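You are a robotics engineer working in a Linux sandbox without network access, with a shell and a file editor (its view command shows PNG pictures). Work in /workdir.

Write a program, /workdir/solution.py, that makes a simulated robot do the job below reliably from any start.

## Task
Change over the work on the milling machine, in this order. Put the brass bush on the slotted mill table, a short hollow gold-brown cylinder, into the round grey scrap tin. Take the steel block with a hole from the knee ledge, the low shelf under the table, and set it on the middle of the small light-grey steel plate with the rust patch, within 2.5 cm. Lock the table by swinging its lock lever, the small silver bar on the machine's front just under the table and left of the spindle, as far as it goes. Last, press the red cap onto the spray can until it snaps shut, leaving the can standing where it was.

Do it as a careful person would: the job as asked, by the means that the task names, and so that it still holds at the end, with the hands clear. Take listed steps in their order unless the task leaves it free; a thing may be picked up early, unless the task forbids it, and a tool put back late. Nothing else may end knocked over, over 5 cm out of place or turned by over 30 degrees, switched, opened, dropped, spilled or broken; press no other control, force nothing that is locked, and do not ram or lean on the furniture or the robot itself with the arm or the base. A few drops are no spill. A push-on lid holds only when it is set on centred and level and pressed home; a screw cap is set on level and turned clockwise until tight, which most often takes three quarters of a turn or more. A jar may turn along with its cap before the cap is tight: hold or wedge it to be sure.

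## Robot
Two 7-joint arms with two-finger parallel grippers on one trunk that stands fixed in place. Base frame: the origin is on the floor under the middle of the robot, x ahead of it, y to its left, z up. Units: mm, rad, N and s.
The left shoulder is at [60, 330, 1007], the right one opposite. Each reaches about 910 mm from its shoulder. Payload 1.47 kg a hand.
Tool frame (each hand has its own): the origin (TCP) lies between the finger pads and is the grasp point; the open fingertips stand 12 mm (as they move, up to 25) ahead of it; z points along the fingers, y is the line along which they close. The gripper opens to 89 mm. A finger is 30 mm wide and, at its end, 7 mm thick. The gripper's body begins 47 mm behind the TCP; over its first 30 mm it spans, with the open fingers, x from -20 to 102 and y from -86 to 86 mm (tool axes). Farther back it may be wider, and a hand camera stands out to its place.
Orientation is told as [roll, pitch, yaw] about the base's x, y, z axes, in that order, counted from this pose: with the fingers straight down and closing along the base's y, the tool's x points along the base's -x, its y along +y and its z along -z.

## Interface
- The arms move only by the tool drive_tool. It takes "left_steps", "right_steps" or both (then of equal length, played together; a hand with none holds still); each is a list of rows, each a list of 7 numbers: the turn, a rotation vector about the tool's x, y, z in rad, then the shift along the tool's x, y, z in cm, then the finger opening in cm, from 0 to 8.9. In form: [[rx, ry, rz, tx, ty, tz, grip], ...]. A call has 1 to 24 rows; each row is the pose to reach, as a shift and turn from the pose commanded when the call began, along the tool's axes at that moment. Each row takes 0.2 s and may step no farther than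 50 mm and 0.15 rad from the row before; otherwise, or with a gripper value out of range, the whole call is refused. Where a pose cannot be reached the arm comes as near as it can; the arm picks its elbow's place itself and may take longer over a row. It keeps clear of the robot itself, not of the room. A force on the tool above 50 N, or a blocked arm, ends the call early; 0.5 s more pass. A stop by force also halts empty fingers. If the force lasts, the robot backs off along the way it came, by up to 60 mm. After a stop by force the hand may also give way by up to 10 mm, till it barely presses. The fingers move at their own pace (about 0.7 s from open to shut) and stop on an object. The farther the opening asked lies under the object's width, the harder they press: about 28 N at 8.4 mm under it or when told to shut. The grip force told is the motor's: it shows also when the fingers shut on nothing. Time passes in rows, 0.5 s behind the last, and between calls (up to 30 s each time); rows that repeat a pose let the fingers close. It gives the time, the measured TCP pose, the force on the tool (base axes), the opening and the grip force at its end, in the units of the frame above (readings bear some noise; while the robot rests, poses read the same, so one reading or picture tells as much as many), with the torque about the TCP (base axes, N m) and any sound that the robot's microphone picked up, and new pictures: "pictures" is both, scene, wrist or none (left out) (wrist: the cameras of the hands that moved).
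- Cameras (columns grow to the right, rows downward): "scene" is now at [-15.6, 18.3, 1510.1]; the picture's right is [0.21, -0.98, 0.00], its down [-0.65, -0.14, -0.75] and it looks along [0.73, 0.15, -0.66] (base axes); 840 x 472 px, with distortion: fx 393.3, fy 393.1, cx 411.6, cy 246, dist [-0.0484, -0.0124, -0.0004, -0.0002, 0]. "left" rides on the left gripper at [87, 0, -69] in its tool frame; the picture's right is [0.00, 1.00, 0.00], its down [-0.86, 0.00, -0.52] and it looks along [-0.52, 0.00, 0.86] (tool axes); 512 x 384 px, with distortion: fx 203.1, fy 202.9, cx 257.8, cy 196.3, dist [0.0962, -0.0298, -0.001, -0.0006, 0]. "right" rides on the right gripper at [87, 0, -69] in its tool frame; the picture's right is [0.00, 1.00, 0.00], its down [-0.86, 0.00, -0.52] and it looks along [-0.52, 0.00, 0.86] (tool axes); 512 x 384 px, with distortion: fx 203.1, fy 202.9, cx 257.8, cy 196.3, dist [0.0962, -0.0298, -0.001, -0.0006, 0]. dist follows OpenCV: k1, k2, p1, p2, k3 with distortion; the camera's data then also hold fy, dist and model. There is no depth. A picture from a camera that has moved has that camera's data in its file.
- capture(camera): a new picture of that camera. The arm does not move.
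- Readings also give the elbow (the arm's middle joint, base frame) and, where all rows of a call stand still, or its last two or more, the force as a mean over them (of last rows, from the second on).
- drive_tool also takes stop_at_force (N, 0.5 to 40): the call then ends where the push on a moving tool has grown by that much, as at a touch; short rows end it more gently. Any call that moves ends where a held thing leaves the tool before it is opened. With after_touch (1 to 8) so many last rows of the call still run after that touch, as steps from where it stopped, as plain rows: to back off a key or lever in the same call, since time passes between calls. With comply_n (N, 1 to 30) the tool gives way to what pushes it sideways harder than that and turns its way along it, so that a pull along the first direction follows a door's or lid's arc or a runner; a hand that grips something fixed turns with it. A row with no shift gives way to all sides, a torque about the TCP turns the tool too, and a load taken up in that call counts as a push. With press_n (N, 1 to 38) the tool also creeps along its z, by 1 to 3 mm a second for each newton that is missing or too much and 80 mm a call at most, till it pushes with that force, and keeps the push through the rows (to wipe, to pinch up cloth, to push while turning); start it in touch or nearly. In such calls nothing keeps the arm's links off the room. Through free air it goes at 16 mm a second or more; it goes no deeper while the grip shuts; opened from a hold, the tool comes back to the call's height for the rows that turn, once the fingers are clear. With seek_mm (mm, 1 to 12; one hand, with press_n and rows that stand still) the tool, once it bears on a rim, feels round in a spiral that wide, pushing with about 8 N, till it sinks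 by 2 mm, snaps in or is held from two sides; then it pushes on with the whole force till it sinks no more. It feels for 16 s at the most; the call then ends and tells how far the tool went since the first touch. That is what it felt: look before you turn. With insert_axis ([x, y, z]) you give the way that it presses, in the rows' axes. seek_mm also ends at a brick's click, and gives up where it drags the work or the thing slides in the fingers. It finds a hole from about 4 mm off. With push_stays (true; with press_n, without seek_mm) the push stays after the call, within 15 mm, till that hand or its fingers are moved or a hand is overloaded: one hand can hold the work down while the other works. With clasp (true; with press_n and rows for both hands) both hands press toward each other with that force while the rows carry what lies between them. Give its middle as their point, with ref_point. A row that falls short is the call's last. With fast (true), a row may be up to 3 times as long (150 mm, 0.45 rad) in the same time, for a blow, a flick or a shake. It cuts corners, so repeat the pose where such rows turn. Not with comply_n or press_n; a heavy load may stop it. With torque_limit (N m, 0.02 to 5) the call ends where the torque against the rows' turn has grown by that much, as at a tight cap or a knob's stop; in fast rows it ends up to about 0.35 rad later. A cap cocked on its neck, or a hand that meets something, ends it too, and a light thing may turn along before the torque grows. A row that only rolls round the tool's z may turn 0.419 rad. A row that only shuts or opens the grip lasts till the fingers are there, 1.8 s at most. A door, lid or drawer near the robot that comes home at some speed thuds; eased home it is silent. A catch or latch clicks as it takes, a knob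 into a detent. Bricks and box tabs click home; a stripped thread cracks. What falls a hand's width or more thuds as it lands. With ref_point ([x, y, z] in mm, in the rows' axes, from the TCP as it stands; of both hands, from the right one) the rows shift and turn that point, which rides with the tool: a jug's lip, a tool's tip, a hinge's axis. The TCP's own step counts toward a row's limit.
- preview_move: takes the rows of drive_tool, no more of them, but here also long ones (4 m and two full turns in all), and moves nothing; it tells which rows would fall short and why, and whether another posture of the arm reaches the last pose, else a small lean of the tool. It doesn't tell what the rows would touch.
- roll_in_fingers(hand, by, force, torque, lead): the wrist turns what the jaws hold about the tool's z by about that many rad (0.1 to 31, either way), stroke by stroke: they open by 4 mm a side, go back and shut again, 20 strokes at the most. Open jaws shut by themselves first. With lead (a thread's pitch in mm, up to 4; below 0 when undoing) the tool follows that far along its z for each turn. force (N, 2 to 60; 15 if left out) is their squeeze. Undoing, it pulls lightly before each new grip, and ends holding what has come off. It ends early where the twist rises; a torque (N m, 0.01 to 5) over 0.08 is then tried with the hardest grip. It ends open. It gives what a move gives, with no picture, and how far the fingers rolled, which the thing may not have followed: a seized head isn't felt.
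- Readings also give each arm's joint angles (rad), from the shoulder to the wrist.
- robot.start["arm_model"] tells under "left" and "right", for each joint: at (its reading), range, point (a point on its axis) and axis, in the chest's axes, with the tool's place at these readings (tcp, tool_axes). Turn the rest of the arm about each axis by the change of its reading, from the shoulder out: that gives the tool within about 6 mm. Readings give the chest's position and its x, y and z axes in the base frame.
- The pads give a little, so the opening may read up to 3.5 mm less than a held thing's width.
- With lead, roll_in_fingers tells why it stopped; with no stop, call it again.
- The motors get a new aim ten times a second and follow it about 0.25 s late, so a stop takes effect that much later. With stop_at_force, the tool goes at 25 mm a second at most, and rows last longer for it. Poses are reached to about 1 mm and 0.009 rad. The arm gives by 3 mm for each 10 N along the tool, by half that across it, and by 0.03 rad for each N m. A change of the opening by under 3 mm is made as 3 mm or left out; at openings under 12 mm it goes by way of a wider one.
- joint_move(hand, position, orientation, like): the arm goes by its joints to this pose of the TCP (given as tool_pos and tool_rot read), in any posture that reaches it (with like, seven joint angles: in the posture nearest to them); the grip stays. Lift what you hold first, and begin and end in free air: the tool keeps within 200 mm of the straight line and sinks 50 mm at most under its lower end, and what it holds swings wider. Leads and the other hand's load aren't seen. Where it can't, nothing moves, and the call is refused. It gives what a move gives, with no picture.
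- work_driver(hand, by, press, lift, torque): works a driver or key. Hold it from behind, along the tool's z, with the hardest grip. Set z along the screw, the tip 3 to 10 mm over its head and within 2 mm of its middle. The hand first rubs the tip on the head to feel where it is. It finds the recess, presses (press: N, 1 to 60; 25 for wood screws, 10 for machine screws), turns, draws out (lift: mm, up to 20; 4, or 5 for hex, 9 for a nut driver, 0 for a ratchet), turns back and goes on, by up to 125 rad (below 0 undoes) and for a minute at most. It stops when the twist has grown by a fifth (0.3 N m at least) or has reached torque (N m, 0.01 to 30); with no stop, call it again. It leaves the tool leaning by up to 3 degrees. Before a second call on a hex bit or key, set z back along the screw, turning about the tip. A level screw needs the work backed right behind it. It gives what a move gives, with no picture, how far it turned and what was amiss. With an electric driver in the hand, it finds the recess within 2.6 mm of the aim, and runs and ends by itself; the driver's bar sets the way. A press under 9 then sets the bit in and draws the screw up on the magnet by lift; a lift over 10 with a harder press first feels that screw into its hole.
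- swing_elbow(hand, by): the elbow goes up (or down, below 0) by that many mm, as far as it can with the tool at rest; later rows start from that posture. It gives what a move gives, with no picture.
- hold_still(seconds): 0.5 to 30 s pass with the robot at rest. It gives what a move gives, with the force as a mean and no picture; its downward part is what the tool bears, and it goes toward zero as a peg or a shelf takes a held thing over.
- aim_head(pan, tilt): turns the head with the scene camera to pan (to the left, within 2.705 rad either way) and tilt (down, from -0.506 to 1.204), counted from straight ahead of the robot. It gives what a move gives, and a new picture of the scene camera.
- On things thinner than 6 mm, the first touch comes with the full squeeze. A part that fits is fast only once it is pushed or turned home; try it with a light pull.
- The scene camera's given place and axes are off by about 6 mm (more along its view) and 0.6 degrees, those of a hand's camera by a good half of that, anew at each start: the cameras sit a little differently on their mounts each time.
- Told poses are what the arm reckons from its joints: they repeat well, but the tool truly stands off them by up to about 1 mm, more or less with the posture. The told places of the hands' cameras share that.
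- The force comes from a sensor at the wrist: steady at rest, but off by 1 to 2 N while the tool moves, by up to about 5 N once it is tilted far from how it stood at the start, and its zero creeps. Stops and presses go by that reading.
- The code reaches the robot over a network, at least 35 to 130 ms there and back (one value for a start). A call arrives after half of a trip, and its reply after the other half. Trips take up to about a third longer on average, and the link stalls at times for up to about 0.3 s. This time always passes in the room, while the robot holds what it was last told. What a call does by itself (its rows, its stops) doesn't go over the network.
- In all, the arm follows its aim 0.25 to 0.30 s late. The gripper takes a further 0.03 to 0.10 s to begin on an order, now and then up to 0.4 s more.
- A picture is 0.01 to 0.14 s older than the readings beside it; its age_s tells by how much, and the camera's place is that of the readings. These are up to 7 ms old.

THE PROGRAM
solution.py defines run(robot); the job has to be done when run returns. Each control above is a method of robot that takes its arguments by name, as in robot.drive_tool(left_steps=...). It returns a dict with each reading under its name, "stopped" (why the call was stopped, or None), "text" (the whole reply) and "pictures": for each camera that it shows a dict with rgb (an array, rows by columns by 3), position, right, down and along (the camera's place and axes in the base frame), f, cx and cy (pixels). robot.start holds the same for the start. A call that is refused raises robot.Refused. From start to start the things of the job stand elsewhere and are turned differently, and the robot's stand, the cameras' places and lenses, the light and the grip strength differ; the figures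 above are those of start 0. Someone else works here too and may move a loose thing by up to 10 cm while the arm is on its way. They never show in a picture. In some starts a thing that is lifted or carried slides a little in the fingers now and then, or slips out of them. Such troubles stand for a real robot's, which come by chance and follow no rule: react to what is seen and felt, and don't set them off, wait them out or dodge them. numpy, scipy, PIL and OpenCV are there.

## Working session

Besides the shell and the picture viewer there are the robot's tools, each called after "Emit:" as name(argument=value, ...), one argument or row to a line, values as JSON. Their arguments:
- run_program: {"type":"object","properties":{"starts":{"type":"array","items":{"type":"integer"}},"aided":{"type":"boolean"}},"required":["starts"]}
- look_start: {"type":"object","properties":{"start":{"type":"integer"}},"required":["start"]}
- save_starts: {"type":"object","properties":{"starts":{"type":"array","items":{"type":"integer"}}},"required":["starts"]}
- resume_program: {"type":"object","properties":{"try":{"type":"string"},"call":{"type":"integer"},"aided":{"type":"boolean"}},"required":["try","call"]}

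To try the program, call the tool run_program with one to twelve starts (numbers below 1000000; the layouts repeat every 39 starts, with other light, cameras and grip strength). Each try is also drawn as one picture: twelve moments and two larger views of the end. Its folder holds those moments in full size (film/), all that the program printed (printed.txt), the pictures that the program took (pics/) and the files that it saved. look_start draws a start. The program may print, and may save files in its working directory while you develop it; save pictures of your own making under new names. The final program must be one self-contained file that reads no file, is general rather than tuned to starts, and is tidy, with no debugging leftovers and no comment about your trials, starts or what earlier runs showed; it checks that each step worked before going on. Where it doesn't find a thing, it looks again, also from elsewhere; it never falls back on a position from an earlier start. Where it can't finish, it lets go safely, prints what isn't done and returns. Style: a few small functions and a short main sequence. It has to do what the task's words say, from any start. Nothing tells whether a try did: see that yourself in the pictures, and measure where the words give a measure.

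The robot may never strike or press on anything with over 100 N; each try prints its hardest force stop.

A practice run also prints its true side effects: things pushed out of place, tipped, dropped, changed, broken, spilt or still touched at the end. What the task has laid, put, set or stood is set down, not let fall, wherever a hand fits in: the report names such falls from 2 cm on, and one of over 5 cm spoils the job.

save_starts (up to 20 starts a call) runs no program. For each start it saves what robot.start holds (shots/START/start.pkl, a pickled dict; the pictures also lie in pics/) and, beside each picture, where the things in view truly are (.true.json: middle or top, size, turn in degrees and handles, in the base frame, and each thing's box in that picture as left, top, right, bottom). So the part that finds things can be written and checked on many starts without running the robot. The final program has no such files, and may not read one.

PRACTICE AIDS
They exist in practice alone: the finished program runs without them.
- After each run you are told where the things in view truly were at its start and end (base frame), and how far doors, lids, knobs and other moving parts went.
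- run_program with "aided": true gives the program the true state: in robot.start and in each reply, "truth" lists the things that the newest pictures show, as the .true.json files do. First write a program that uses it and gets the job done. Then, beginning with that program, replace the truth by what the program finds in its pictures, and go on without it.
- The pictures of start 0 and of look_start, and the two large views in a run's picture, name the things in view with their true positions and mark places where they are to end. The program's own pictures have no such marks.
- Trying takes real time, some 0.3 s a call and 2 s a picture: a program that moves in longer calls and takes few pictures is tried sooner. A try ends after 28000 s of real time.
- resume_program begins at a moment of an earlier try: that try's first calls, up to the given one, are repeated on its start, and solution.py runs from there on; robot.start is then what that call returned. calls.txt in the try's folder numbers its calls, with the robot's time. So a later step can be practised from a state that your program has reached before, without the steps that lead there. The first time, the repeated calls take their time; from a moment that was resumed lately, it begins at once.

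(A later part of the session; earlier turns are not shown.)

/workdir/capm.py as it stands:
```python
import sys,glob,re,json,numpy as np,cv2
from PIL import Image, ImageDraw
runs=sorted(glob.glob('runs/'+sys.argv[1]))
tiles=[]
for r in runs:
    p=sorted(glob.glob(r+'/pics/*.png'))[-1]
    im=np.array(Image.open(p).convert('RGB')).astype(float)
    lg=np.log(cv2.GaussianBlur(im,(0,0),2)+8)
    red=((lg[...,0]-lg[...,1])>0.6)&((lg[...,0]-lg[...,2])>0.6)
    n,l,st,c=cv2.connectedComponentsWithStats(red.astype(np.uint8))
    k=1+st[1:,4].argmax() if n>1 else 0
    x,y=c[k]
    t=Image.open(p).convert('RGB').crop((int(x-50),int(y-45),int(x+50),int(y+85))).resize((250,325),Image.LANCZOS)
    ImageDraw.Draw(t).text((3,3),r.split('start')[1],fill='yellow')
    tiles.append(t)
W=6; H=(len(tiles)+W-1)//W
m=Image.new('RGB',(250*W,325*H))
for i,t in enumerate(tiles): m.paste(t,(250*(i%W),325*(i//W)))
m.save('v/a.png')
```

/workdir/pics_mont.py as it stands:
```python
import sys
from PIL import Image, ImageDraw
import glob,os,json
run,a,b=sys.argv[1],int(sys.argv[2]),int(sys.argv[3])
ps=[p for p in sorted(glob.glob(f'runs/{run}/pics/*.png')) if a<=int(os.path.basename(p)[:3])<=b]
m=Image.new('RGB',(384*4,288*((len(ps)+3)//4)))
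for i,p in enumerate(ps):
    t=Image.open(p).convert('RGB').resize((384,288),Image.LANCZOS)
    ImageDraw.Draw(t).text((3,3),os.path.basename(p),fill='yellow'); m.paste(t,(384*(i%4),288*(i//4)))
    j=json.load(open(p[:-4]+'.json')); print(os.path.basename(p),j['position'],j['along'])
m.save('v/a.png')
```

```bash
cd /workdir && cat runs/037_start241/printed.txt | head -60; ls runs/037_start241/pics | tr '\n' ' '; grep -n -i -E "left the|slip|thud|stopp" runs/037_start241/calls.txt | head -30; wc -l runs/037_start241/calls.txt; head -5 runs/037_start241/calls.txt
```

```text
scrap_bush: the right hand did not get through (stopped in row 3 (right hand): the held thing left the tool; the commanded pose is now the measured one)
scrap_bush: deliberate
set_block: the left hand did not get through (stopped in row 5 (left hand): the held thing left the tool; the commanded pose is now the measured one)
set_block: the right hand did not get through (stopped in row 9 (right hand): the held thing left the tool; the commanded pose is now the measured one)
set_block: neither hand has a free way there
set_block: neither hand has a free way there
set_block: neither hand has a free way there
Not done: block onto the plate; lock the table; cap onto the can
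000_left.json 000_left.png 000_right.json 000_right.png 000_scene.json 000_scene.png 001_left.json 001_left.png 002_right.json 002_right.png 011_right.json 011_right.png 023_right.json 023_right.png 029_right.json 029_right.png 041_right.json 041_right.png 047_right.json 047_right.png 056_right.json 056_right.png 058_right.json 058_right.png 059_right.json 059_right.png 077_right.json 077_right.png 083_right.json 083_right.png 091_right.json 091_right.png 093_right.json 093_right.png 094_right.json 094_right.png 105_right.json 105_right.png 109_right.json 109_right.png 113_right.json 113_right.png 127_left.json 127_left.png 140_left.json 140_left.png 143_left.json 143_left.png 156_right.json 156_right.png 167_right.json 167_right.png 171_right.json 171_right.png 175_right.json 175_right.png 179_right.json 179_right.png 183_right.json 183_right.png 187_right.json 187_right.png 160 runs/037_start241/calls.txt
1 1.6 s capture
2 1.8 s capture
3 8.1 s joint_move
4 10.3 s joint_move
5 13.2 s joint_move
```

Emit:
run_program(
  starts=[400,401,402,403,404,405,406,407,408,409,410,412],
)

```text
start 400: the program ran to its end; ended at 281 s after 158 calls; force stops 0; side effects: none; picture: runs/038_start400/film.png
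truly, at the start (base frame, mm): blind bush middle [602.0, 206.0, 978.0], turned -90.0 degrees; scrap tin middle [587.0, 401.0, 970.0], turned -173.0 degrees; half-chamfered steel block middle [492.0, 165.0, 746.0], turned -76.0 degrees; steel plate middle [602.0, 206.0, 948.0], turned -90.0 degrees; table lock lever middle [570.0, 165.0, 815.0], turned to 0.0 degrees (shut 0.0, open 70.0); penetrating oil can middle [713.0, -165.0, 1021.0], turned 113.0 degrees; mains switch middle [558.0, -25.0, 1422.0], turned to 90.0 degrees (shut 0.0, open 90.0); lid middle [605.0, -130.0, 963.0], turned -90.0 degrees; quill lock lever middle [693.0, -98.0, 1332.0], turned to 0.0 degrees (shut 0.0, open 80.0); spindle middle [725.0, 30.0, 1168.0], turned to 0.0 degrees (shut 0.0, open 360.0); quill middle [725.0, 30.0, 1292.0], slid to -0.0 (shut 0.0, open 60.0)
truly, at the end (base frame, mm): blind bush middle [584.0, 405.0, 974.0], turned -70.0 degrees; scrap tin middle [584.0, 403.0, 970.0], turned -173.0 degrees; half-chamfered steel block middle [602.0, 206.0, 974.0], turned -103.0 degrees; steel plate middle [602.0, 206.0, 948.0], turned -90.0 degrees; table lock lever middle [570.0, 172.0, 806.0], turned to 70.0 degrees (shut 0.0, open 70.0); penetrating oil can middle [713.0, -166.0, 1021.0], turned 112.0 degrees; raw steel block middle [373.0, -840.0, 922.0], turned -89.0 degrees; green tray middle [50.0, -920.0, 914.0], turned -89.0 degrees; red tray middle [330.0, -920.0, 914.0], turned -91.0 degrees; raw steel block middle [373.0, -920.0, 922.0], turned -86.0 degrees; raw steel block middle [373.0, -1000.0, 922.0], turned -83.0 degrees
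truly, parts that move: table lock lever turns from 0 (shut) to 70 (open) degrees: 0 at the start, 0 to 70 on the way, 70 at the end; mains switch turns from 0 (shut) to 90 (open) degrees: 90 at the start, 90 to 90 on the way, 90 at the end; quill lock lever turns from 0 (shut) to 80 (open) degrees: 0 at the start, 0 to 0 on the way, 0 at the end; spindle turns from 0 (shut) to 360 (open) degrees: 0 at the start, 0 to 0 on the way, 0 at the end; quill slides from 0 (shut) to 60 (open) mm: -0 at the start, -0 to -0 on the way, -0 at the end; saddle lock lever turns from 0 (shut) to 70 (open) degrees: 0 at the start, 0 to 0 on the way, 0 at the end; mill table slides from -60 (shut) to 60 (open) mm: 0 at the start, 0 to 0 on the way, 0 at the end; right table handwheel turns from 0 (shut) to 360 (open) degrees: 0 at the start, 0 to 0 on the way, 0 at the end
scrap_bush: the left hand did not get through (stopped in row 3 (left hand): the held thing left the tool; the commanded pose is now the measured one)
All done.

start 401: the program ran to its end; ended at 259 s after 145 calls; force stops 0; side effects: none; picture: runs/038_start401/film.png
truly, at the start (base frame, mm): blind bush middle [665.0, 303.0, 978.0], turned -90.0 degrees; scrap tin middle [645.0, 451.0, 970.0], turned -90.0 degrees; half-chamfered steel block middle [492.0, 215.0, 746.0], turned -76.0 degrees; steel plate middle [665.0, 303.0, 948.0], turned -90.0 degrees; table lock lever middle [570.0, 215.0, 815.0], turned to 0.0 degrees (shut 0.0, open 70.0); penetrating oil can middle [777.0, -120.0, 1021.0], turned -150.0 degrees; mains switch middle [558.0, 25.0, 1422.0], turned to 90.0 degrees (shut 0.0, open 90.0); quill lock lever middle [693.0, -48.0, 1332.0], turned to 0.0 degrees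 (shut 0.0, open 80.0); lid middle [605.0, -80.0, 963.0], turned -90.0 degrees; quill middle [725.0, 80.0, 1292.0], slid to -0.0 (shut 0.0, open 60.0); spindle middle [725.0, 80.0, 1168.0], turned to 0.0 degrees (shut 0.0, open 360.0)
truly, at the end (base frame, mm): blind bush middle [645.0, 453.0, 974.0], turned -75.0 degrees; scrap tin middle [644.0, 452.0, 970.0], turned -90.0 degrees; half-chamfered steel block middle [664.0, 301.0, 974.0], turned -92.0 degrees; steel plate middle [665.0, 303.0, 948.0], turned -90.0 degrees; table lock lever middle [570.0, 222.0, 806.0], turned to 70.0 degrees (shut 0.0, open 70.0); penetrating oil can middle [776.0, -122.0, 1021.0], turned -150.0 degrees; raw steel block middle [285.0, -790.0, 922.0], turned -98.0 degrees; green tray middle [50.0, -870.0, 914.0], turned -89.0 degrees; red tray middle [330.0, -870.0, 914.0], turned -91.0 degrees; plug gauge middle [-126.0, -799.0, 908.0], turned -75.0 degrees
truly, parts that move: table lock lever turns from 0 (shut) to 70 (open) degrees: 0 at the start, 0 to 70 on the way, 70 at the end; mains switch turns from 0 (shut) to 90 (open) degrees: 90 at the start, 90 to 90 on the way, 90 at the end; quill lock lever turns from 0 (shut) to 80 (open) degrees: 0 at the start, 0 to 0 on the way, 0 at the end; quill slides from 0 (shut) to 60 (open) mm: -0 at the start, -0 to -0 on the way, -0 at the end; spindle turns from 0 (shut) to 360 (open) degrees: 0 at the start, 0 to 0 on the way, 0 at the end; saddle lock lever turns from 0 (shut) to 70 (open) degrees: 0 at the start, 0 to 0 on the way, 0 at the end; mill table slides from -60 (shut) to 60 (open) mm: 0 at the start, 0 to 0 on the way, 0 at the end; right table handwheel turns from 0 (shut) to 360 (open) degrees: 0 at the start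, 0 to 0 on the way, 0 at the end
All done.

start 402: the program ran to its end; ended at 249 s after 143 calls; force stops 0; side effects: none; picture: runs/038_start402/film.png
truly, at the start (base frame, mm): blind bush middle [665.0, 254.0, 978.0], turned -90.0 degrees; scrap tin middle [645.0, 403.0, 970.0], turned -90.0 degrees; half-chamfered steel block middle [532.0, 170.0, 747.0], turned 63.0 degrees; steel plate middle [665.0, 254.0, 948.0], turned -90.0 degrees; table lock lever middle [570.0, 165.0, 815.0], turned to 0.0 degrees (shut 0.0, open 70.0); penetrating oil can middle [708.0, -255.0, 1021.0], turned 174.0 degrees; quill lock lever middle [693.0, -98.0, 1332.0], turned to 0.0 degrees (shut 0.0, open 80.0); lid middle [605.0, -130.0, 963.0], turned -90.0 degrees; quill middle [725.0, 30.0, 1292.0], slid to -0.0 (shut 0.0, open 60.0); spindle middle [725.0, 30.0, 1168.0], turned to 0.0 degrees (shut 0.0, open 360.0)
truly, at the end (base frame, mm): blind bush middle [645.0, 402.0, 974.0], turned -75.0 degrees; scrap tin middle [644.0, 403.0, 970.0], turned -90.0 degrees; half-chamfered steel block middle [665.0, 254.0, 974.0], turned 83.0 degrees; steel plate middle [665.0, 254.0, 948.0], turned -90.0 degrees; table lock lever middle [570.0, 172.0, 806.0], turned to 70.0 degrees (shut 0.0, open 70.0); penetrating oil can middle [708.0, -255.0, 1021.0], turned 174.0 degrees; green tray middle [50.0, -920.0, 914.0], turned -89.0 degrees
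truly, parts that move: table lock lever turns from 0 (shut) to 70 (open) degrees: 0 at the start, 0 to 70 on the way, 70 at the end; quill lock lever turns from 0 (shut) to 80 (open) degrees: 0 at the start, 0 to 0 on the way, 0 at the end; quill slides from 0 (shut) to 60 (open) mm: -0 at the start, -0 to -0 on the way, -0 at the end; spindle turns from 0 (shut) to 360 (open) degrees: 0 at the start, 0 to 0 on the way, 0 at the end; saddle lock lever turns from 0 (shut) to 70 (open) degrees: 0 at the start, 0 to 0 on the way, 0 at the end; mill table slides from -60 (shut) to 60 (open) mm: 0 at the start, 0 to 0 on the way, 0 at the end; right table handwheel turns from 0 (shut) to 360 (open) degrees: 0 at the start, 0 to 0 on the way, 0 at the end; left table handwheel turns from 0 (shut) to 360 (open) degrees: 0 at the start, 0 to 0 on the way, 0 at the end
All done.

start 403: the program ran to its end; ended at 233 s after 138 calls; force stops 0; side effects: none; picture: runs/038_start403/film.png
truly, at the start (base frame, mm): blind bush middle [665.0, 242.0, 978.0], turned -90.0 degrees; scrap tin middle [643.0, 384.0, 970.0], turned 29.0 degrees; half-chamfered steel block middle [492.0, 165.0, 746.0], turned -76.0 degrees; steel plate middle [665.0, 242.0, 948.0], turned -90.0 degrees; table lock lever middle [570.0, 165.0, 815.0], turned to 0.0 degrees (shut 0.0, open 70.0); penetrating oil can middle [694.0, -276.0, 1021.0], turned -155.0 degrees; mains switch middle [558.0, -25.0, 1422.0], turned to 90.0 degrees (shut 0.0, open 90.0); speed dial middle [558.0, -25.0, 1475.0], turned to 0.0 degrees (shut -50.0, open 50.0); quill lock lever middle [693.0, -98.0, 1332.0], turned to 0.0 degrees (shut 0.0, open 80.0); lid middle [605.0, -130.0, 963.0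], turned -90.0 degrees; quill middle [725.0, 30.0, 1292.0], slid to -0.0 (shut 0.0, open 60.0); spindle middle [725.0, 30.0, 1168.0], turned to 0.0 degrees (shut 0.0, open 360.0)
truly, at the end (base frame, mm): blind bush middle [640.0, 383.0, 974.0], turned -75.0 degrees; scrap tin middle [642.0, 384.0, 970.0], turned 29.0 degrees; half-chamfered steel block middle [665.0, 243.0, 974.0], turned -98.0 degrees; steel plate middle [665.0, 242.0, 948.0], turned -90.0 degrees; table lock lever middle [570.0, 172.0, 806.0], turned to 70.0 degrees (shut 0.0, open 70.0); penetrating oil can middle [694.0, -276.0, 1021.0], turned -155.0 degrees; raw steel block middle [373.0, -840.0, 922.0], turned -89.0 degrees; raw steel block middle [285.0, -920.0, 922.0], turned -95.0 degrees; green tray middle [50.0, -920.0, 914.0], turned -89.0 degrees; red tray middle [330.0, -920.0, 914.0], turned -91.0 degrees; raw steel block middle [373.0, -920.0, 922.0], turned -86.0 degrees; plug gauge middle [-126.0, -849.0, 908.0], turned -75.0 degrees; raw steel block middle [373.0, -1000.0, 922.0], turned -83.0 degrees
truly, parts that move: table lock lever turns from 0 (shut) to 70 (open) degrees: 0 at the start, 0 to 70 on the way, 70 at the end; mains switch turns from 0 (shut) to 90 (open) degrees: 90 at the start, 90 to 90 on the way, 90 at the end; speed dial turns from -50 (shut) to 50 (open) degrees: 0 at the start, 0 to 0 on the way, 0 at the end; quill lock lever turns from 0 (shut) to 80 (open) degrees: 0 at the start, 0 to 0 on the way, 0 at the end; quill slides from 0 (shut) to 60 (open) mm: -0 at the start, -0 to -0 on the way, -0 at the end; spindle turns from 0 (shut) to 360 (open) degrees: 0 at the start, 0 to 0 on the way, 0 at the end; feed lever turns from 0 (shut) to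 66 (open) degrees: -0 at the start, -0 to -0 on the way, -0 at the end; saddle lock lever turns from 0 (shut) to 70 (open) degrees: 0 at the start, 0 to 0 on the way, 0 at the end
All done.

start 404: the program ran to its end; ended at 244 s after 144 calls; force stops 0; side effects: none; picture: runs/038_start404/film.png
truly, at the start (base frame, mm): blind bush middle [665.0, 233.0, 978.0], turned -90.0 degrees; scrap tin middle [708.0, 398.0, 970.0], turned 102.0 degrees; half-chamfered steel block middle [542.0, 173.0, 747.0], turned 33.0 degrees; steel plate middle [665.0, 233.0, 948.0], turned -90.0 degrees; table lock lever middle [570.0, 165.0, 815.0], turned to 0.0 degrees (shut 0.0, open 70.0); penetrating oil can middle [633.0, -223.0, 1021.0], turned 125.0 degrees; lid middle [605.0, -130.0, 963.0], turned -90.0 degrees; quill middle [725.0, 30.0, 1292.0], slid to -0.0 (shut 0.0, open 60.0); spindle middle [725.0, 30.0, 1168.0], turned to 0.0 degrees (shut 0.0, open 360.0)
truly, at the end (base frame, mm): blind bush middle [705.0, 401.0, 974.0], turned -75.0 degrees; scrap tin middle [706.0, 400.0, 970.0], turned 101.0 degrees; half-chamfered steel block middle [665.0, 231.0, 974.0], turned 19.0 degrees; steel plate middle [665.0, 233.0, 948.0], turned -90.0 degrees; table lock lever middle [570.0, 172.0, 806.0], turned to 70.0 degrees (shut 0.0, open 70.0); penetrating oil can middle [631.0, -223.0, 1021.0], turned 124.0 degrees; green tray middle [50.0, -920.0, 914.0], turned -89.0 degrees
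truly, parts that move: table lock lever turns from 0 (shut) to 70 (open) degrees: 0 at the start, 0 to 70 on the way, 70 at the end; quill slides from 0 (shut) to 60 (open) mm: -0 at the start, -0 to -0 on the way, -0 at the end; spindle turns from 0 (shut) to 360 (open) degrees: 0 at the start, 0 to 0 on the way, 0 at the end; saddle lock lever turns from 0 (shut) to 70 (open) degrees: 0 at the start, 0 to 0 on the way, 0 at the end; mill table slides from -60 (shut) to 60 (open) mm: 0 at the start, 0 to 0 on the way, 0 at the end; right table handwheel turns from 0 (shut) to 360 (open) degrees: 0 at the start, 0 to 0 on the way, 0 at the end; left table handwheel turns from 0 (shut) to 360 (open) degrees: 0 at the start, 0 to 0 on the way, 0 at the end; saddle slides from -20 (shut) to 40 (open) mm: 0 at the start, 0 to 0 on the way, 0 at the end
All done.

start 405: the program ran to its end; ended at 302 s after 186 calls; force stops 0; side effects: none; picture: runs/038_start405/film.png
truly, at the start (base frame, mm): blind bush middle [665.0, 230.0, 978.0], turned -90.0 degrees; scrap tin middle [682.0, 366.0, 970.0], turned -140.0 degrees; half-chamfered steel block middle [524.0, 175.0, 746.0], turned -75.0 degrees; steel plate middle [665.0, 230.0, 948.0], turned -90.0 degrees; table lock lever middle [570.0, 165.0, 815.0], turned to 0.0 degrees (shut 0.0, open 70.0); penetrating oil can middle [643.0, -238.0, 1021.0], turned 80.0 degrees; lid middle [605.0, -130.0, 963.0], turned -90.0 degrees; quill lock lever middle [693.0, -98.0, 1332.0], turned to 0.0 degrees (shut 0.0, open 80.0); spindle middle [725.0, 30.0, 1168.0], turned to 0.0 degrees (shut 0.0, open 360.0); quill middle [725.0, 30.0, 1292.0], slid to -0.0 (shut 0.0, open 60.0)
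truly, at the end (base frame, mm): blind bush middle [679.0, 364.0, 974.0], turned -74.0 degrees; scrap tin middle [680.0, 365.0, 970.0], turned -139.0 degrees; half-chamfered steel block middle [665.0, 229.0, 974.0], turned -48.0 degrees; steel plate middle [665.0, 230.0, 948.0], turned -90.0 degrees; table lock lever middle [570.0, 172.0, 806.0], turned to 70.0 degrees (shut 0.0, open 70.0); penetrating oil can middle [643.0, -238.0, 1021.0], turned 80.0 degrees; green tray middle [50.0, -920.0, 914.0], turned -89.0 degrees
truly, parts that move: table lock lever turns from 0 (shut) to 70 (open) degrees: 0 at the start, 0 to 70 on the way, 70 at the end; quill lock lever turns from 0 (shut) to 80 (open) degrees: 0 at the start, 0 to 0 on the way, 0 at the end; spindle turns from 0 (shut) to 360 (open) degrees: 0 at the start, 0 to 0 on the way, 0 at the end; quill slides from 0 (shut) to 60 (open) mm: -0 at the start, -0 to -0 on the way, -0 at the end; saddle lock lever turns from 0 (shut) to 70 (open) degrees: 0 at the start, 0 to 0 on the way, 0 at the end; mill table slides from -60 (shut) to 60 (open) mm: 0 at the start, 0 to 0 on the way, 0 at the end; right table handwheel turns from 0 (shut) to 360 (open) degrees: 0 at the start, 0 to 0 on the way, 0 at the end; left table handwheel turns from 0 (shut) to 360 (open) degrees: 0 at the start, 0 to 0 on the way, 0 at the end
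All done.

start 406: the program ran to its end; ended at 281 s after 153 calls; force stops 0; side effects: none; picture: runs/038_start406/film.png
truly, at the start (base frame, mm): blind bush middle [665.0, 227.0, 978.0], turned -90.0 degrees; scrap tin middle [713.0, 375.0, 970.0], turned 97.0 degrees; half-chamfered steel block middle [520.0, 172.0, 746.0], turned 81.0 degrees; steel plate middle [665.0, 227.0, 948.0], turned -90.0 degrees; table lock lever middle [570.0, 165.0, 815.0], turned to 0.0 degrees (shut 0.0, open 70.0); penetrating oil can middle [621.0, -224.0, 1021.0], turned 177.0 degrees; mains switch middle [558.0, -25.0, 1422.0], turned to 90.0 degrees (shut 0.0, open 90.0); speed dial middle [558.0, -25.0, 1475.0], turned to 0.0 degrees (shut -50.0, open 50.0); quill lock lever middle [693.0, -98.0, 1332.0], turned to 0.0 degrees (shut 0.0, open 80.0); lid middle [605.0, -130.0, 963.0], turned -90.0 degrees; quill middle [725.0, 30.0, 1292.0], slid to -0.0 (shut 0.0, open 60.0); spindle middle [725.0, 30.0, 1168.0], turned to 0.0 degrees (shut 0.0, open 360.0)
truly, at the end (base frame, mm): blind bush middle [713.0, 378.0, 974.0], turned -74.0 degrees; scrap tin middle [712.0, 376.0, 970.0], turned 97.0 degrees; half-chamfered steel block middle [666.0, 227.0, 974.0], turned 81.0 degrees; steel plate middle [665.0, 227.0, 948.0], turned -90.0 degrees; table lock lever middle [570.0, 172.0, 806.0], turned to 70.0 degrees (shut 0.0, open 70.0); penetrating oil can middle [621.0, -226.0, 1021.0], turned 177.0 degrees; green tray middle [50.0, -920.0, 914.0], turned -89.0 degrees; red tray middle [330.0, -920.0, 914.0], turned -91.0 degrees
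truly, parts that move: table lock lever turns from 0 (shut) to 70 (open) degrees: 0 at the start, 0 to 70 on the way, 70 at the end; mains switch turns from 0 (shut) to 90 (open) degrees: 90 at the start, 90 to 90 on the way, 90 at the end; speed dial turns from -50 (shut) to 50 (open) degrees: 0 at the start, 0 to 0 on the way, 0 at the end; quill lock lever turns from 0 (shut) to 80 (open) degrees: 0 at the start, 0 to 0 on the way, 0 at the end; quill slides from 0 (shut) to 60 (open) mm: -0 at the start, -0 to -0 on the way, -0 at the end; spindle turns from 0 (shut) to 360 (open) degrees: 0 at the start, 0 to 0 on the way, 0 at the end; saddle lock lever turns from 0 (shut) to 70 (open) degrees: 0 at the start, 0 to 0 on the way, 0 at the end; mill table slides from -60 (shut) to 60 (open) mm: 0 at the start, 0 to 0 on the way, 0 at the end
All done.

start 407: the program ran to its end; ended at 272 s after 155 calls; force stops 0; side effects: none; picture: runs/038_start407/film.png
truly, at the start (base frame, mm): blind bush middle [615.0, 287.0, 978.0], turned -90.0 degrees; scrap tin middle [637.0, 401.0, 970.0], turned 179.0 degrees; half-chamfered steel block middle [442.0, 215.0, 746.0], turned -76.0 degrees; steel plate middle [615.0, 287.0, 948.0], turned -90.0 degrees; table lock lever middle [520.0, 215.0, 815.0], turned to 0.0 degrees (shut 0.0, open 70.0); penetrating oil can middle [633.0, -194.0, 1021.0], turned -162.0 degrees; lid middle [555.0, -80.0, 963.0], turned -90.0 degrees; quill lock lever middle [643.0, -48.0, 1332.0], turned to 0.0 degrees (shut 0.0, open 80.0); spindle middle [675.0, 80.0, 1168.0], turned to 0.0 degrees (shut 0.0, open 360.0); quill middle [675.0, 80.0, 1292.0], slid to -0.0 (shut 0.0, open 60.0)
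truly, at the end (base frame, mm): blind bush middle [635.0, 398.0, 974.0], turned -79.0 degrees; scrap tin middle [635.0, 400.0, 970.0], turned 179.0 degrees; half-chamfered steel block middle [616.0, 286.0, 974.0], turned -42.0 degrees; steel plate middle [615.0, 287.0, 948.0], turned -90.0 degrees; table lock lever middle [520.0, 222.0, 806.0], turned to 70.0 degrees (shut 0.0, open 70.0); penetrating oil can middle [632.0, -194.0, 1021.0], turned -162.0 degrees; raw steel block middle [235.0, -790.0, 922.0], turned -98.0 degrees; red tray middle [280.0, -870.0, 914.0], turned -91.0 degrees; green tray middle [0.0, -870.0, 914.0], turned -89.0 degrees; plug gauge middle [-176.0, -799.0, 908.0], turned -75.0 degrees
truly, parts that move: table lock lever turns from 0 (shut) to 70 (open) degrees: 0 at the start, 0 to 70 on the way, 70 at the end; quill lock lever turns from 0 (shut) to 80 (open) degrees: 0 at the start, 0 to 0 on the way, 0 at the end; spindle turns from 0 (shut) to 360 (open) degrees: 0 at the start, 0 to 0 on the way, 0 at the end; quill slides from 0 (shut) to 60 (open) mm: -0 at the start, -0 to -0 on the way, -0 at the end; left table handwheel turns from 0 (shut) to 360 (open) degrees: 0 at the start, 0 to 0 on the way, 0 at the end; saddle lock lever turns from 0 (shut) to 70 (open) degrees: 0 at the start, 0 to 0 on the way, 0 at the end; mill table slides from -60 (shut) to 60 (open) mm: 0 at the start, 0 to 0 on the way, 0 at the end; right table handwheel turns from 0 (shut) to 360 (open) degrees: 0 at the start, 0 to 0 on the way, 0 at the end
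All done.

start 408: the program ran to its end; ended at 293 s after 163 calls; force stops 0; side effects: none; picture: runs/038_start408/film.png
truly, at the start (base frame, mm): blind bush middle [615.0, 274.0, 978.0], turned -90.0 degrees; scrap tin middle [660.0, 433.0, 970.0], turned 174.0 degrees; half-chamfered steel block middle [455.0, 225.0, 746.0], turned -115.0 degrees; steel plate middle [615.0, 274.0, 948.0], turned -90.0 degrees; table lock lever middle [520.0, 215.0, 815.0], turned to 0.0 degrees (shut 0.0, open 70.0); penetrating oil can middle [536.0, -174.0, 1021.0], turned -162.0 degrees; mains switch middle [508.0, 25.0, 1422.0], turned to 90.0 degrees (shut 0.0, open 90.0); quill lock lever middle [643.0, -48.0, 1332.0], turned to 0.0 degrees (shut 0.0, open 80.0); lid middle [555.0, -80.0, 963.0], turned -90.0 degrees; spindle middle [675.0, 80.0, 1168.0], turned to 0.0 degrees (shut 0.0, open 360.0); quill middle [675.0, 80.0, 1292.0], slid to -0.0 (shut 0.0, open 60.0); saddle lock lever middle [513.0, -122.0, 805.0], turned to 0.0 degrees (shut 0.0, open 70.0); flat file middle [681.0, -326.0, 947.0], turned -94.0 degrees; mill table middle [649.0, 104.0, 911.0], slid to 0.0 (shut -60.0, open 60.0)
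truly, at the end (base frame, mm): blind bush middle [657.0, 430.0, 974.0], turned -73.0 degrees; scrap tin middle [658.0, 431.0, 970.0], turned 174.0 degrees; half-chamfered steel block middle [615.0, 273.0, 974.0], turned -132.0 degrees; steel plate middle [615.0, 274.0, 948.0], turned -90.0 degrees; table lock lever middle [520.0, 222.0, 806.0], turned to 70.0 degrees (shut 0.0, open 70.0); penetrating oil can middle [535.0, -173.0, 1021.0], turned -162.0 degrees; raw steel block middle [235.0, -790.0, 922.0], turned -98.0 degrees; red tray middle [280.0, -870.0, 914.0], turned -91.0 degrees; green tray middle [0.0, -870.0, 914.0], turned -89.0 degrees; plug gauge middle [-176.0, -799.0, 908.0], turned -75.0 degrees
truly, parts that move: table lock lever turns from 0 (shut) to 70 (open) degrees: 0 at the start, 0 to 70 on the way, 70 at the end; mains switch turns from 0 (shut) to 90 (open) degrees: 90 at the start, 90 to 90 on the way, 90 at the end; quill lock lever turns from 0 (shut) to 80 (open) degrees: 0 at the start, 0 to 0 on the way, 0 at the end; spindle turns from 0 (shut) to 360 (open) degrees: 0 at the start, 0 to 0 on the way, 0 at the end; quill slides from 0 (shut) to 60 (open) mm: -0 at the start, -0 to -0 on the way, -0 at the end; saddle lock lever turns from 0 (shut) to 70 (open) degrees: 0 at the start, 0 to 0 on the way, 0 at the end; mill table slides from -60 (shut) to 60 (open) mm: 0 at the start, 0 to 0 on the way, 0 at the end; right table handwheel turns from 0 (shut) to 360 (open) degrees: 0 at the start, 0 to 0 on the way, 0 at the end
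All done.

start 409: the program ran to its end; ended at 275 s after 158 calls; force stops 0; side effects: none; picture: runs/038_start409/film.png
truly, at the start (base frame, mm): blind bush middle [615.0, 305.0, 978.0], turned -90.0 degrees; scrap tin middle [595.0, 453.0, 970.0], turned -90.0 degrees; half-chamfered steel block middle [486.0, 224.0, 747.0], turned -123.0 degrees; steel plate middle [615.0, 305.0, 948.0], turned -90.0 degrees; table lock lever middle [520.0, 215.0, 815.0], turned to 0.0 degrees (shut 0.0, open 70.0); penetrating oil can middle [637.0, -260.0, 1021.0], turned 0.0 degrees; quill lock lever middle [643.0, -48.0, 1332.0], turned to 0.0 degrees (shut 0.0, open 80.0); lid middle [555.0, -80.0, 963.0], turned -90.0 degrees; quill middle [675.0, 80.0, 1292.0], slid to -0.0 (shut 0.0, open 60.0); spindle middle [675.0, 80.0, 1168.0], turned to 0.0 degrees (shut 0.0, open 360.0)
truly, at the end (base frame, mm): blind bush middle [595.0, 456.0, 974.0], turned -74.0 degrees; scrap tin middle [593.0, 454.0, 970.0], turned -90.0 degrees; half-chamfered steel block middle [614.0, 303.0, 974.0], turned -131.0 degrees; steel plate middle [615.0, 305.0, 948.0], turned -90.0 degrees; table lock lever middle [520.0, 222.0, 806.0], turned to 70.0 degrees (shut 0.0, open 70.0); penetrating oil can middle [637.0, -261.0, 1021.0], turned -1.0 degrees; raw steel block middle [235.0, -790.0, 922.0], turned -98.0 degrees; red tray middle [280.0, -870.0, 914.0], turned -91.0 degrees; green tray middle [0.0, -870.0, 914.0], turned -89.0 degrees; plug gauge middle [-176.0, -799.0, 908.0], turned -75.0 degrees
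truly, parts that move: table lock lever turns from 0 (shut) to 70 (open) degrees: 0 at the start, 0 to 70 on the way, 70 at the end; quill lock lever turns from 0 (shut) to 80 (open) degrees: 0 at the start, 0 to 0 on the way, 0 at the end; quill slides from 0 (shut) to 60 (open) mm: -0 at the start, -0 to -0 on the way, -0 at the end; spindle turns from 0 (shut) to 360 (open) degrees: 0 at the start, 0 to 0 on the way, 0 at the end; left table handwheel turns from 0 (shut) to 360 (open) degrees: 0 at the start, 0 to 0 on the way, 0 at the end; saddle lock lever turns from 0 (shut) to 70 (open) degrees: 0 at the start, 0 to 0 on the way, 0 at the end; mill table slides from -60 (shut) to 60 (open) mm: 0 at the start, 0 to 0 on the way, 0 at the end; right table handwheel turns from 0 (shut) to 360 (open) degrees: 0 at the start, 0 to 0 on the way, 0 at the end
All done.

start 410: the program ran to its end; ended at 290 s after 165 calls; force stops 0; side effects: none; picture: runs/038_start410/film.png
truly, at the start (base frame, mm): blind bush middle [643.0, -298.0, 978.0], turned -135.0 degrees; scrap tin middle [825.0, -264.0, 970.0], turned -48.0 degrees; half-chamfered steel block middle [465.0, -231.0, 746.0], turned -121.0 degrees; steel plate middle [643.0, -298.0, 948.0], turned -135.0 degrees; table lock lever middle [520.0, -286.0, 815.0], turned to 0.0 degrees (shut 0.0, open 70.0); penetrating oil can middle [298.0, -620.0, 1021.0], turned -94.0 degrees; quill lock lever middle [421.0, -560.0, 1332.0], turned to 0.0 degrees (shut 0.0, open 80.0); quill middle [534.0, -491.0, 1292.0], slid to -0.0 (shut 0.0, open 60.0); spindle middle [534.0, -491.0, 1168.0], turned to 0.0 degrees (shut 0.0, open 360.0); lid middle [336.0, -520.0, 963.0], turned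 -135.0 degrees; mill table middle [533.0, -456.0, 911.0], slid to 0.0 (shut -60.0, open 60.0)
truly, at the end (base frame, mm): blind bush middle [824.0, -265.0, 974.0], turned -133.0 degrees; scrap tin middle [822.0, -265.0, 970.0], turned -49.0 degrees; half-chamfered steel block middle [642.0, -299.0, 974.0], turned -87.0 degrees; steel plate middle [643.0, -298.0, 948.0], turned -135.0 degrees; table lock lever middle [525.0, -282.0, 806.0], turned to 70.0 degrees (shut 0.0, open 70.0); penetrating oil can middle [299.0, -621.0, 1021.0], turned -94.0 degrees; flat file middle [252.0, -783.0, 947.0], turned -139.0 degrees; raw steel block middle [-330.0, -858.0, 922.0], turned -134.0 degrees; lid middle [299.0, -621.0, 1093.0], turned -100.0 degrees; right table handwheel middle [137.0, -823.0, 858.0], turned to 0.0 degrees (shut 0.0, open 360.0)
truly, parts that move: table lock lever turns from 0 (shut) to 70 (open) degrees: 0 at the start, 0 to 70 on the way, 70 at the end; quill lock lever turns from 0 (shut) to 80 (open) degrees: 0 at the start, 0 to 0 on the way, 0 at the end; quill slides from 0 (shut) to 60 (open) mm: -0 at the start, -0 to -0 on the way, -0 at the end; spindle turns from 0 (shut) to 360 (open) degrees: 0 at the start, 0 to 0 on the way, 0 at the end; mill table slides from -60 (shut) to 60 (open) mm: 0 at the start, 0 to 0 on the way, 0 at the end; saddle lock lever turns from 0 (shut) to 70 (open) degrees: 0 at the start, 0 to 0 on the way, 0 at the end; orange air gun trigger turns from 0 (shut) to 14 (open) degrees: -0 at the start, -0 to -0 on the way, -0 at the end; saddle slides from -20 (shut) to 40 (open) mm: 0 at the start, 0 to 0 on the way, 0 at the end
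All done.

start 412: the program ran to its end; ended at 273 s after 155 calls; force stops 0; side effects: none; picture: runs/038_start412/film.png
truly, at the start (base frame, mm): blind bush middle [565.0, 238.0, 978.0], turned -90.0 degrees; scrap tin middle [609.0, 368.0, 970.0], turned -171.0 degrees; half-chamfered steel block middle [441.0, 173.0, 747.0], turned 152.0 degrees; steel plate middle [565.0, 238.0, 948.0], turned -90.0 degrees; table lock lever middle [470.0, 165.0, 815.0], turned to 0.0 degrees (shut 0.0, open 70.0); penetrating oil can middle [691.0, -286.0, 1021.0], turned 93.0 degrees; mains switch middle [458.0, -25.0, 1422.0], turned to 90.0 degrees (shut 0.0, open 90.0); quill lock lever middle [593.0, -98.0, 1332.0], turned to 0.0 degrees (shut 0.0, open 80.0); lid middle [505.0, -130.0, 963.0], turned -90.0 degrees; spindle middle [625.0, 30.0, 1168.0], turned to 0.0 degrees (shut 0.0, open 360.0); quill middle [625.0, 30.0, 1292.0], slid to -0.0 (shut 0.0, open 60.0); mill table middle [599.0, 54.0, 911.0], slid to 0.0 (shut -60.0, open 60.0); saddle lock lever middle [463.0, -172.0, 805.0], turned to 0.0 degrees (shut 0.0, open 70.0); flat file middle [631.0, -376.0, 947.0], turned -94.0 degrees
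truly, at the end (base frame, mm): blind bush middle [610.0, 371.0, 974.0], turned -74.0 degrees; scrap tin middle [609.0, 369.0, 970.0], turned -170.0 degrees; half-chamfered steel block middle [564.0, 238.0, 974.0], turned 109.0 degrees; steel plate middle [565.0, 238.0, 948.0], turned -90.0 degrees; table lock lever middle [470.0, 172.0, 806.0], turned to 70.0 degrees (shut 0.0, open 70.0); penetrating oil can middle [690.0, -286.0, 1021.0], turned 93.0 degrees; red tray middle [230.0, -920.0, 914.0], turned -91.0 degrees; green tray middle [-50.0, -920.0, 914.0], turned -89.0 degrees
truly, parts that move: table lock lever turns from 0 (shut) to 70 (open) degrees: 0 at the start, 0 to 70 on the way, 70 at the end; mains switch turns from 0 (shut) to 90 (open) degrees: 90 at the start, 90 to 90 on the way, 90 at the end; quill lock lever turns from 0 (shut) to 80 (open) degrees: 0 at the start, 0 to 0 on the way, 0 at the end; spindle turns from 0 (shut) to 360 (open) degrees: 0 at the start, 0 to 0 on the way, 0 at the end; quill slides from 0 (shut) to 60 (open) mm: -0 at the start, -0 to -0 on the way, -0 at the end; mill table slides from -60 (shut) to 60 (open) mm: 0 at the start, 0 to 0 on the way, 0 at the end; saddle lock lever turns from 0 (shut) to 70 (open) degrees: 0 at the start, 0 to 0 on the way, 0 at the end; left table handwheel turns from 0 (shut) to 360 (open) degrees: 0 at the start, 0 to 0 on the way, 0 at the end
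All done.
```

```bash
cd /workdir && export OMP_NUM_THREADS=1 && python capm.py '038_*' && cp v/a.png v/caps.png && python pics_mont.py 037_start241 120 190 && sed -n 100,160p runs/037_start241/calls.txt | tr '\n' ';'; cat runs/0*_start241/printed.txt; ls -d runs/*_start241
```

```text
127_left.png [485.4, -246.8, 931.9] [0.1827, -0.1449, -0.9724]
140_left.png [575.3, -163.4, 1260.8] [0.2887, -0.2821, -0.9149]
143_left.png [500.3, -279.3, 1069.5] [0.1125, -0.1064, -0.9879]
156_right.png [476.6, -259.8, 930.6] [0.1825, -0.1554, -0.9709]
167_right.png [576.1, -161.8, 1260.3] [0.2847, -0.2846, -0.9154]
171_right.png [500.2, -279.2, 1068.3] [0.1095, -0.1053, -0.9884]
175_right.png [575.3, -162.0, 1260.1] [0.2905, -0.2813, -0.9146]
179_right.png [500.6, -278.4, 1068.9] [0.1106, -0.1076, -0.9881]
183_right.png [576.0, -161.8, 1260.5] [0.2868, -0.2839, -0.915]
187_right.png [500.5, -279.2, 1068.5] [0.1113, -0.1057, -0.9882]
100 197.1 s drive_tool;101 198.0 s drive_tool;102 198.1 s capture;103 200.3 s drive_tool;104 203.3 s drive_tool;105 204.9 s drive_tool;106 206.5 s drive_tool;107 208.0 s drive_tool;108 209.5 s drive_tool;109 210.3 s drive_tool;110 214.2 s drive_tool;111 216.0 s joint_move;112 218.0 s drive_tool;113 218.1 s capture;114 224.8 s joint_move;115 226.2 s drive_tool;116 226.2 s capture;117 232.6 s joint_move;118 235.0 s joint_move;119 236.4 s joint_move;120 237.9 s joint_move;121 239.5 s joint_move;122 241.1 s joint_move;123 243.4 s joint_move;124 245.2 s drive_tool;125 248.4 s drive_tool;126 249.3 s drive_tool;127 249.4 s capture;128 251.6 s drive_tool;129 254.7 s drive_tool;130 256.5 s drive_tool;131 257.4 s drive_tool;132 258.2 s drive_tool;133 260.5 s drive_tool;134 262.3 s drive_tool;135 264.0 s joint_move;136 266.1 s drive_tool;137 266.2 s capture;138 272.8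 s joint_move;139 274.1 s drive_tool;140 274.2 s capture;141 279.3 s drive_tool;142 281.0 s joint_move;143 282.4 s drive_tool;144 282.4 s capture;145 288.7 s joint_move;146 290.1 s drive_tool;147 290.1 s capture;148 295.0 s drive_tool;149 296.8 s joint_move;150 298.1 s drive_tool;151 298.2 s capture;152 304.6 s joint_move;153 306.0 s drive_tool;154 306.0 s capture;155 311.0 s drive_tool;156 313.5 s joint_move;157 315.1 s joint_move;158 316.6 s joint_move;159 318.1 s joint_move;160 319.5 s joint_move;All done.
scrap_bush: the right hand did not get through (stopped in row 3 (right hand): the held thing left the tool; the commanded pose is now the measured one)
scrap_bush: deliberate
set_block: the left hand did not get through (stopped in row 5 (left hand): the held thing left the tool; the commanded pose is now the measured one)
set_block: the right hand did not get through (stopped in row 9 (right hand): the held thing left the tool; the commanded pose is now the measured one)
set_block: neither hand has a free way there
set_block: neither hand has a free way there
set_block: neither hand has a free way there
Not done: block onto the plate; lock the table; cap onto the can
runs/030_start241
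runs/037_start241
```

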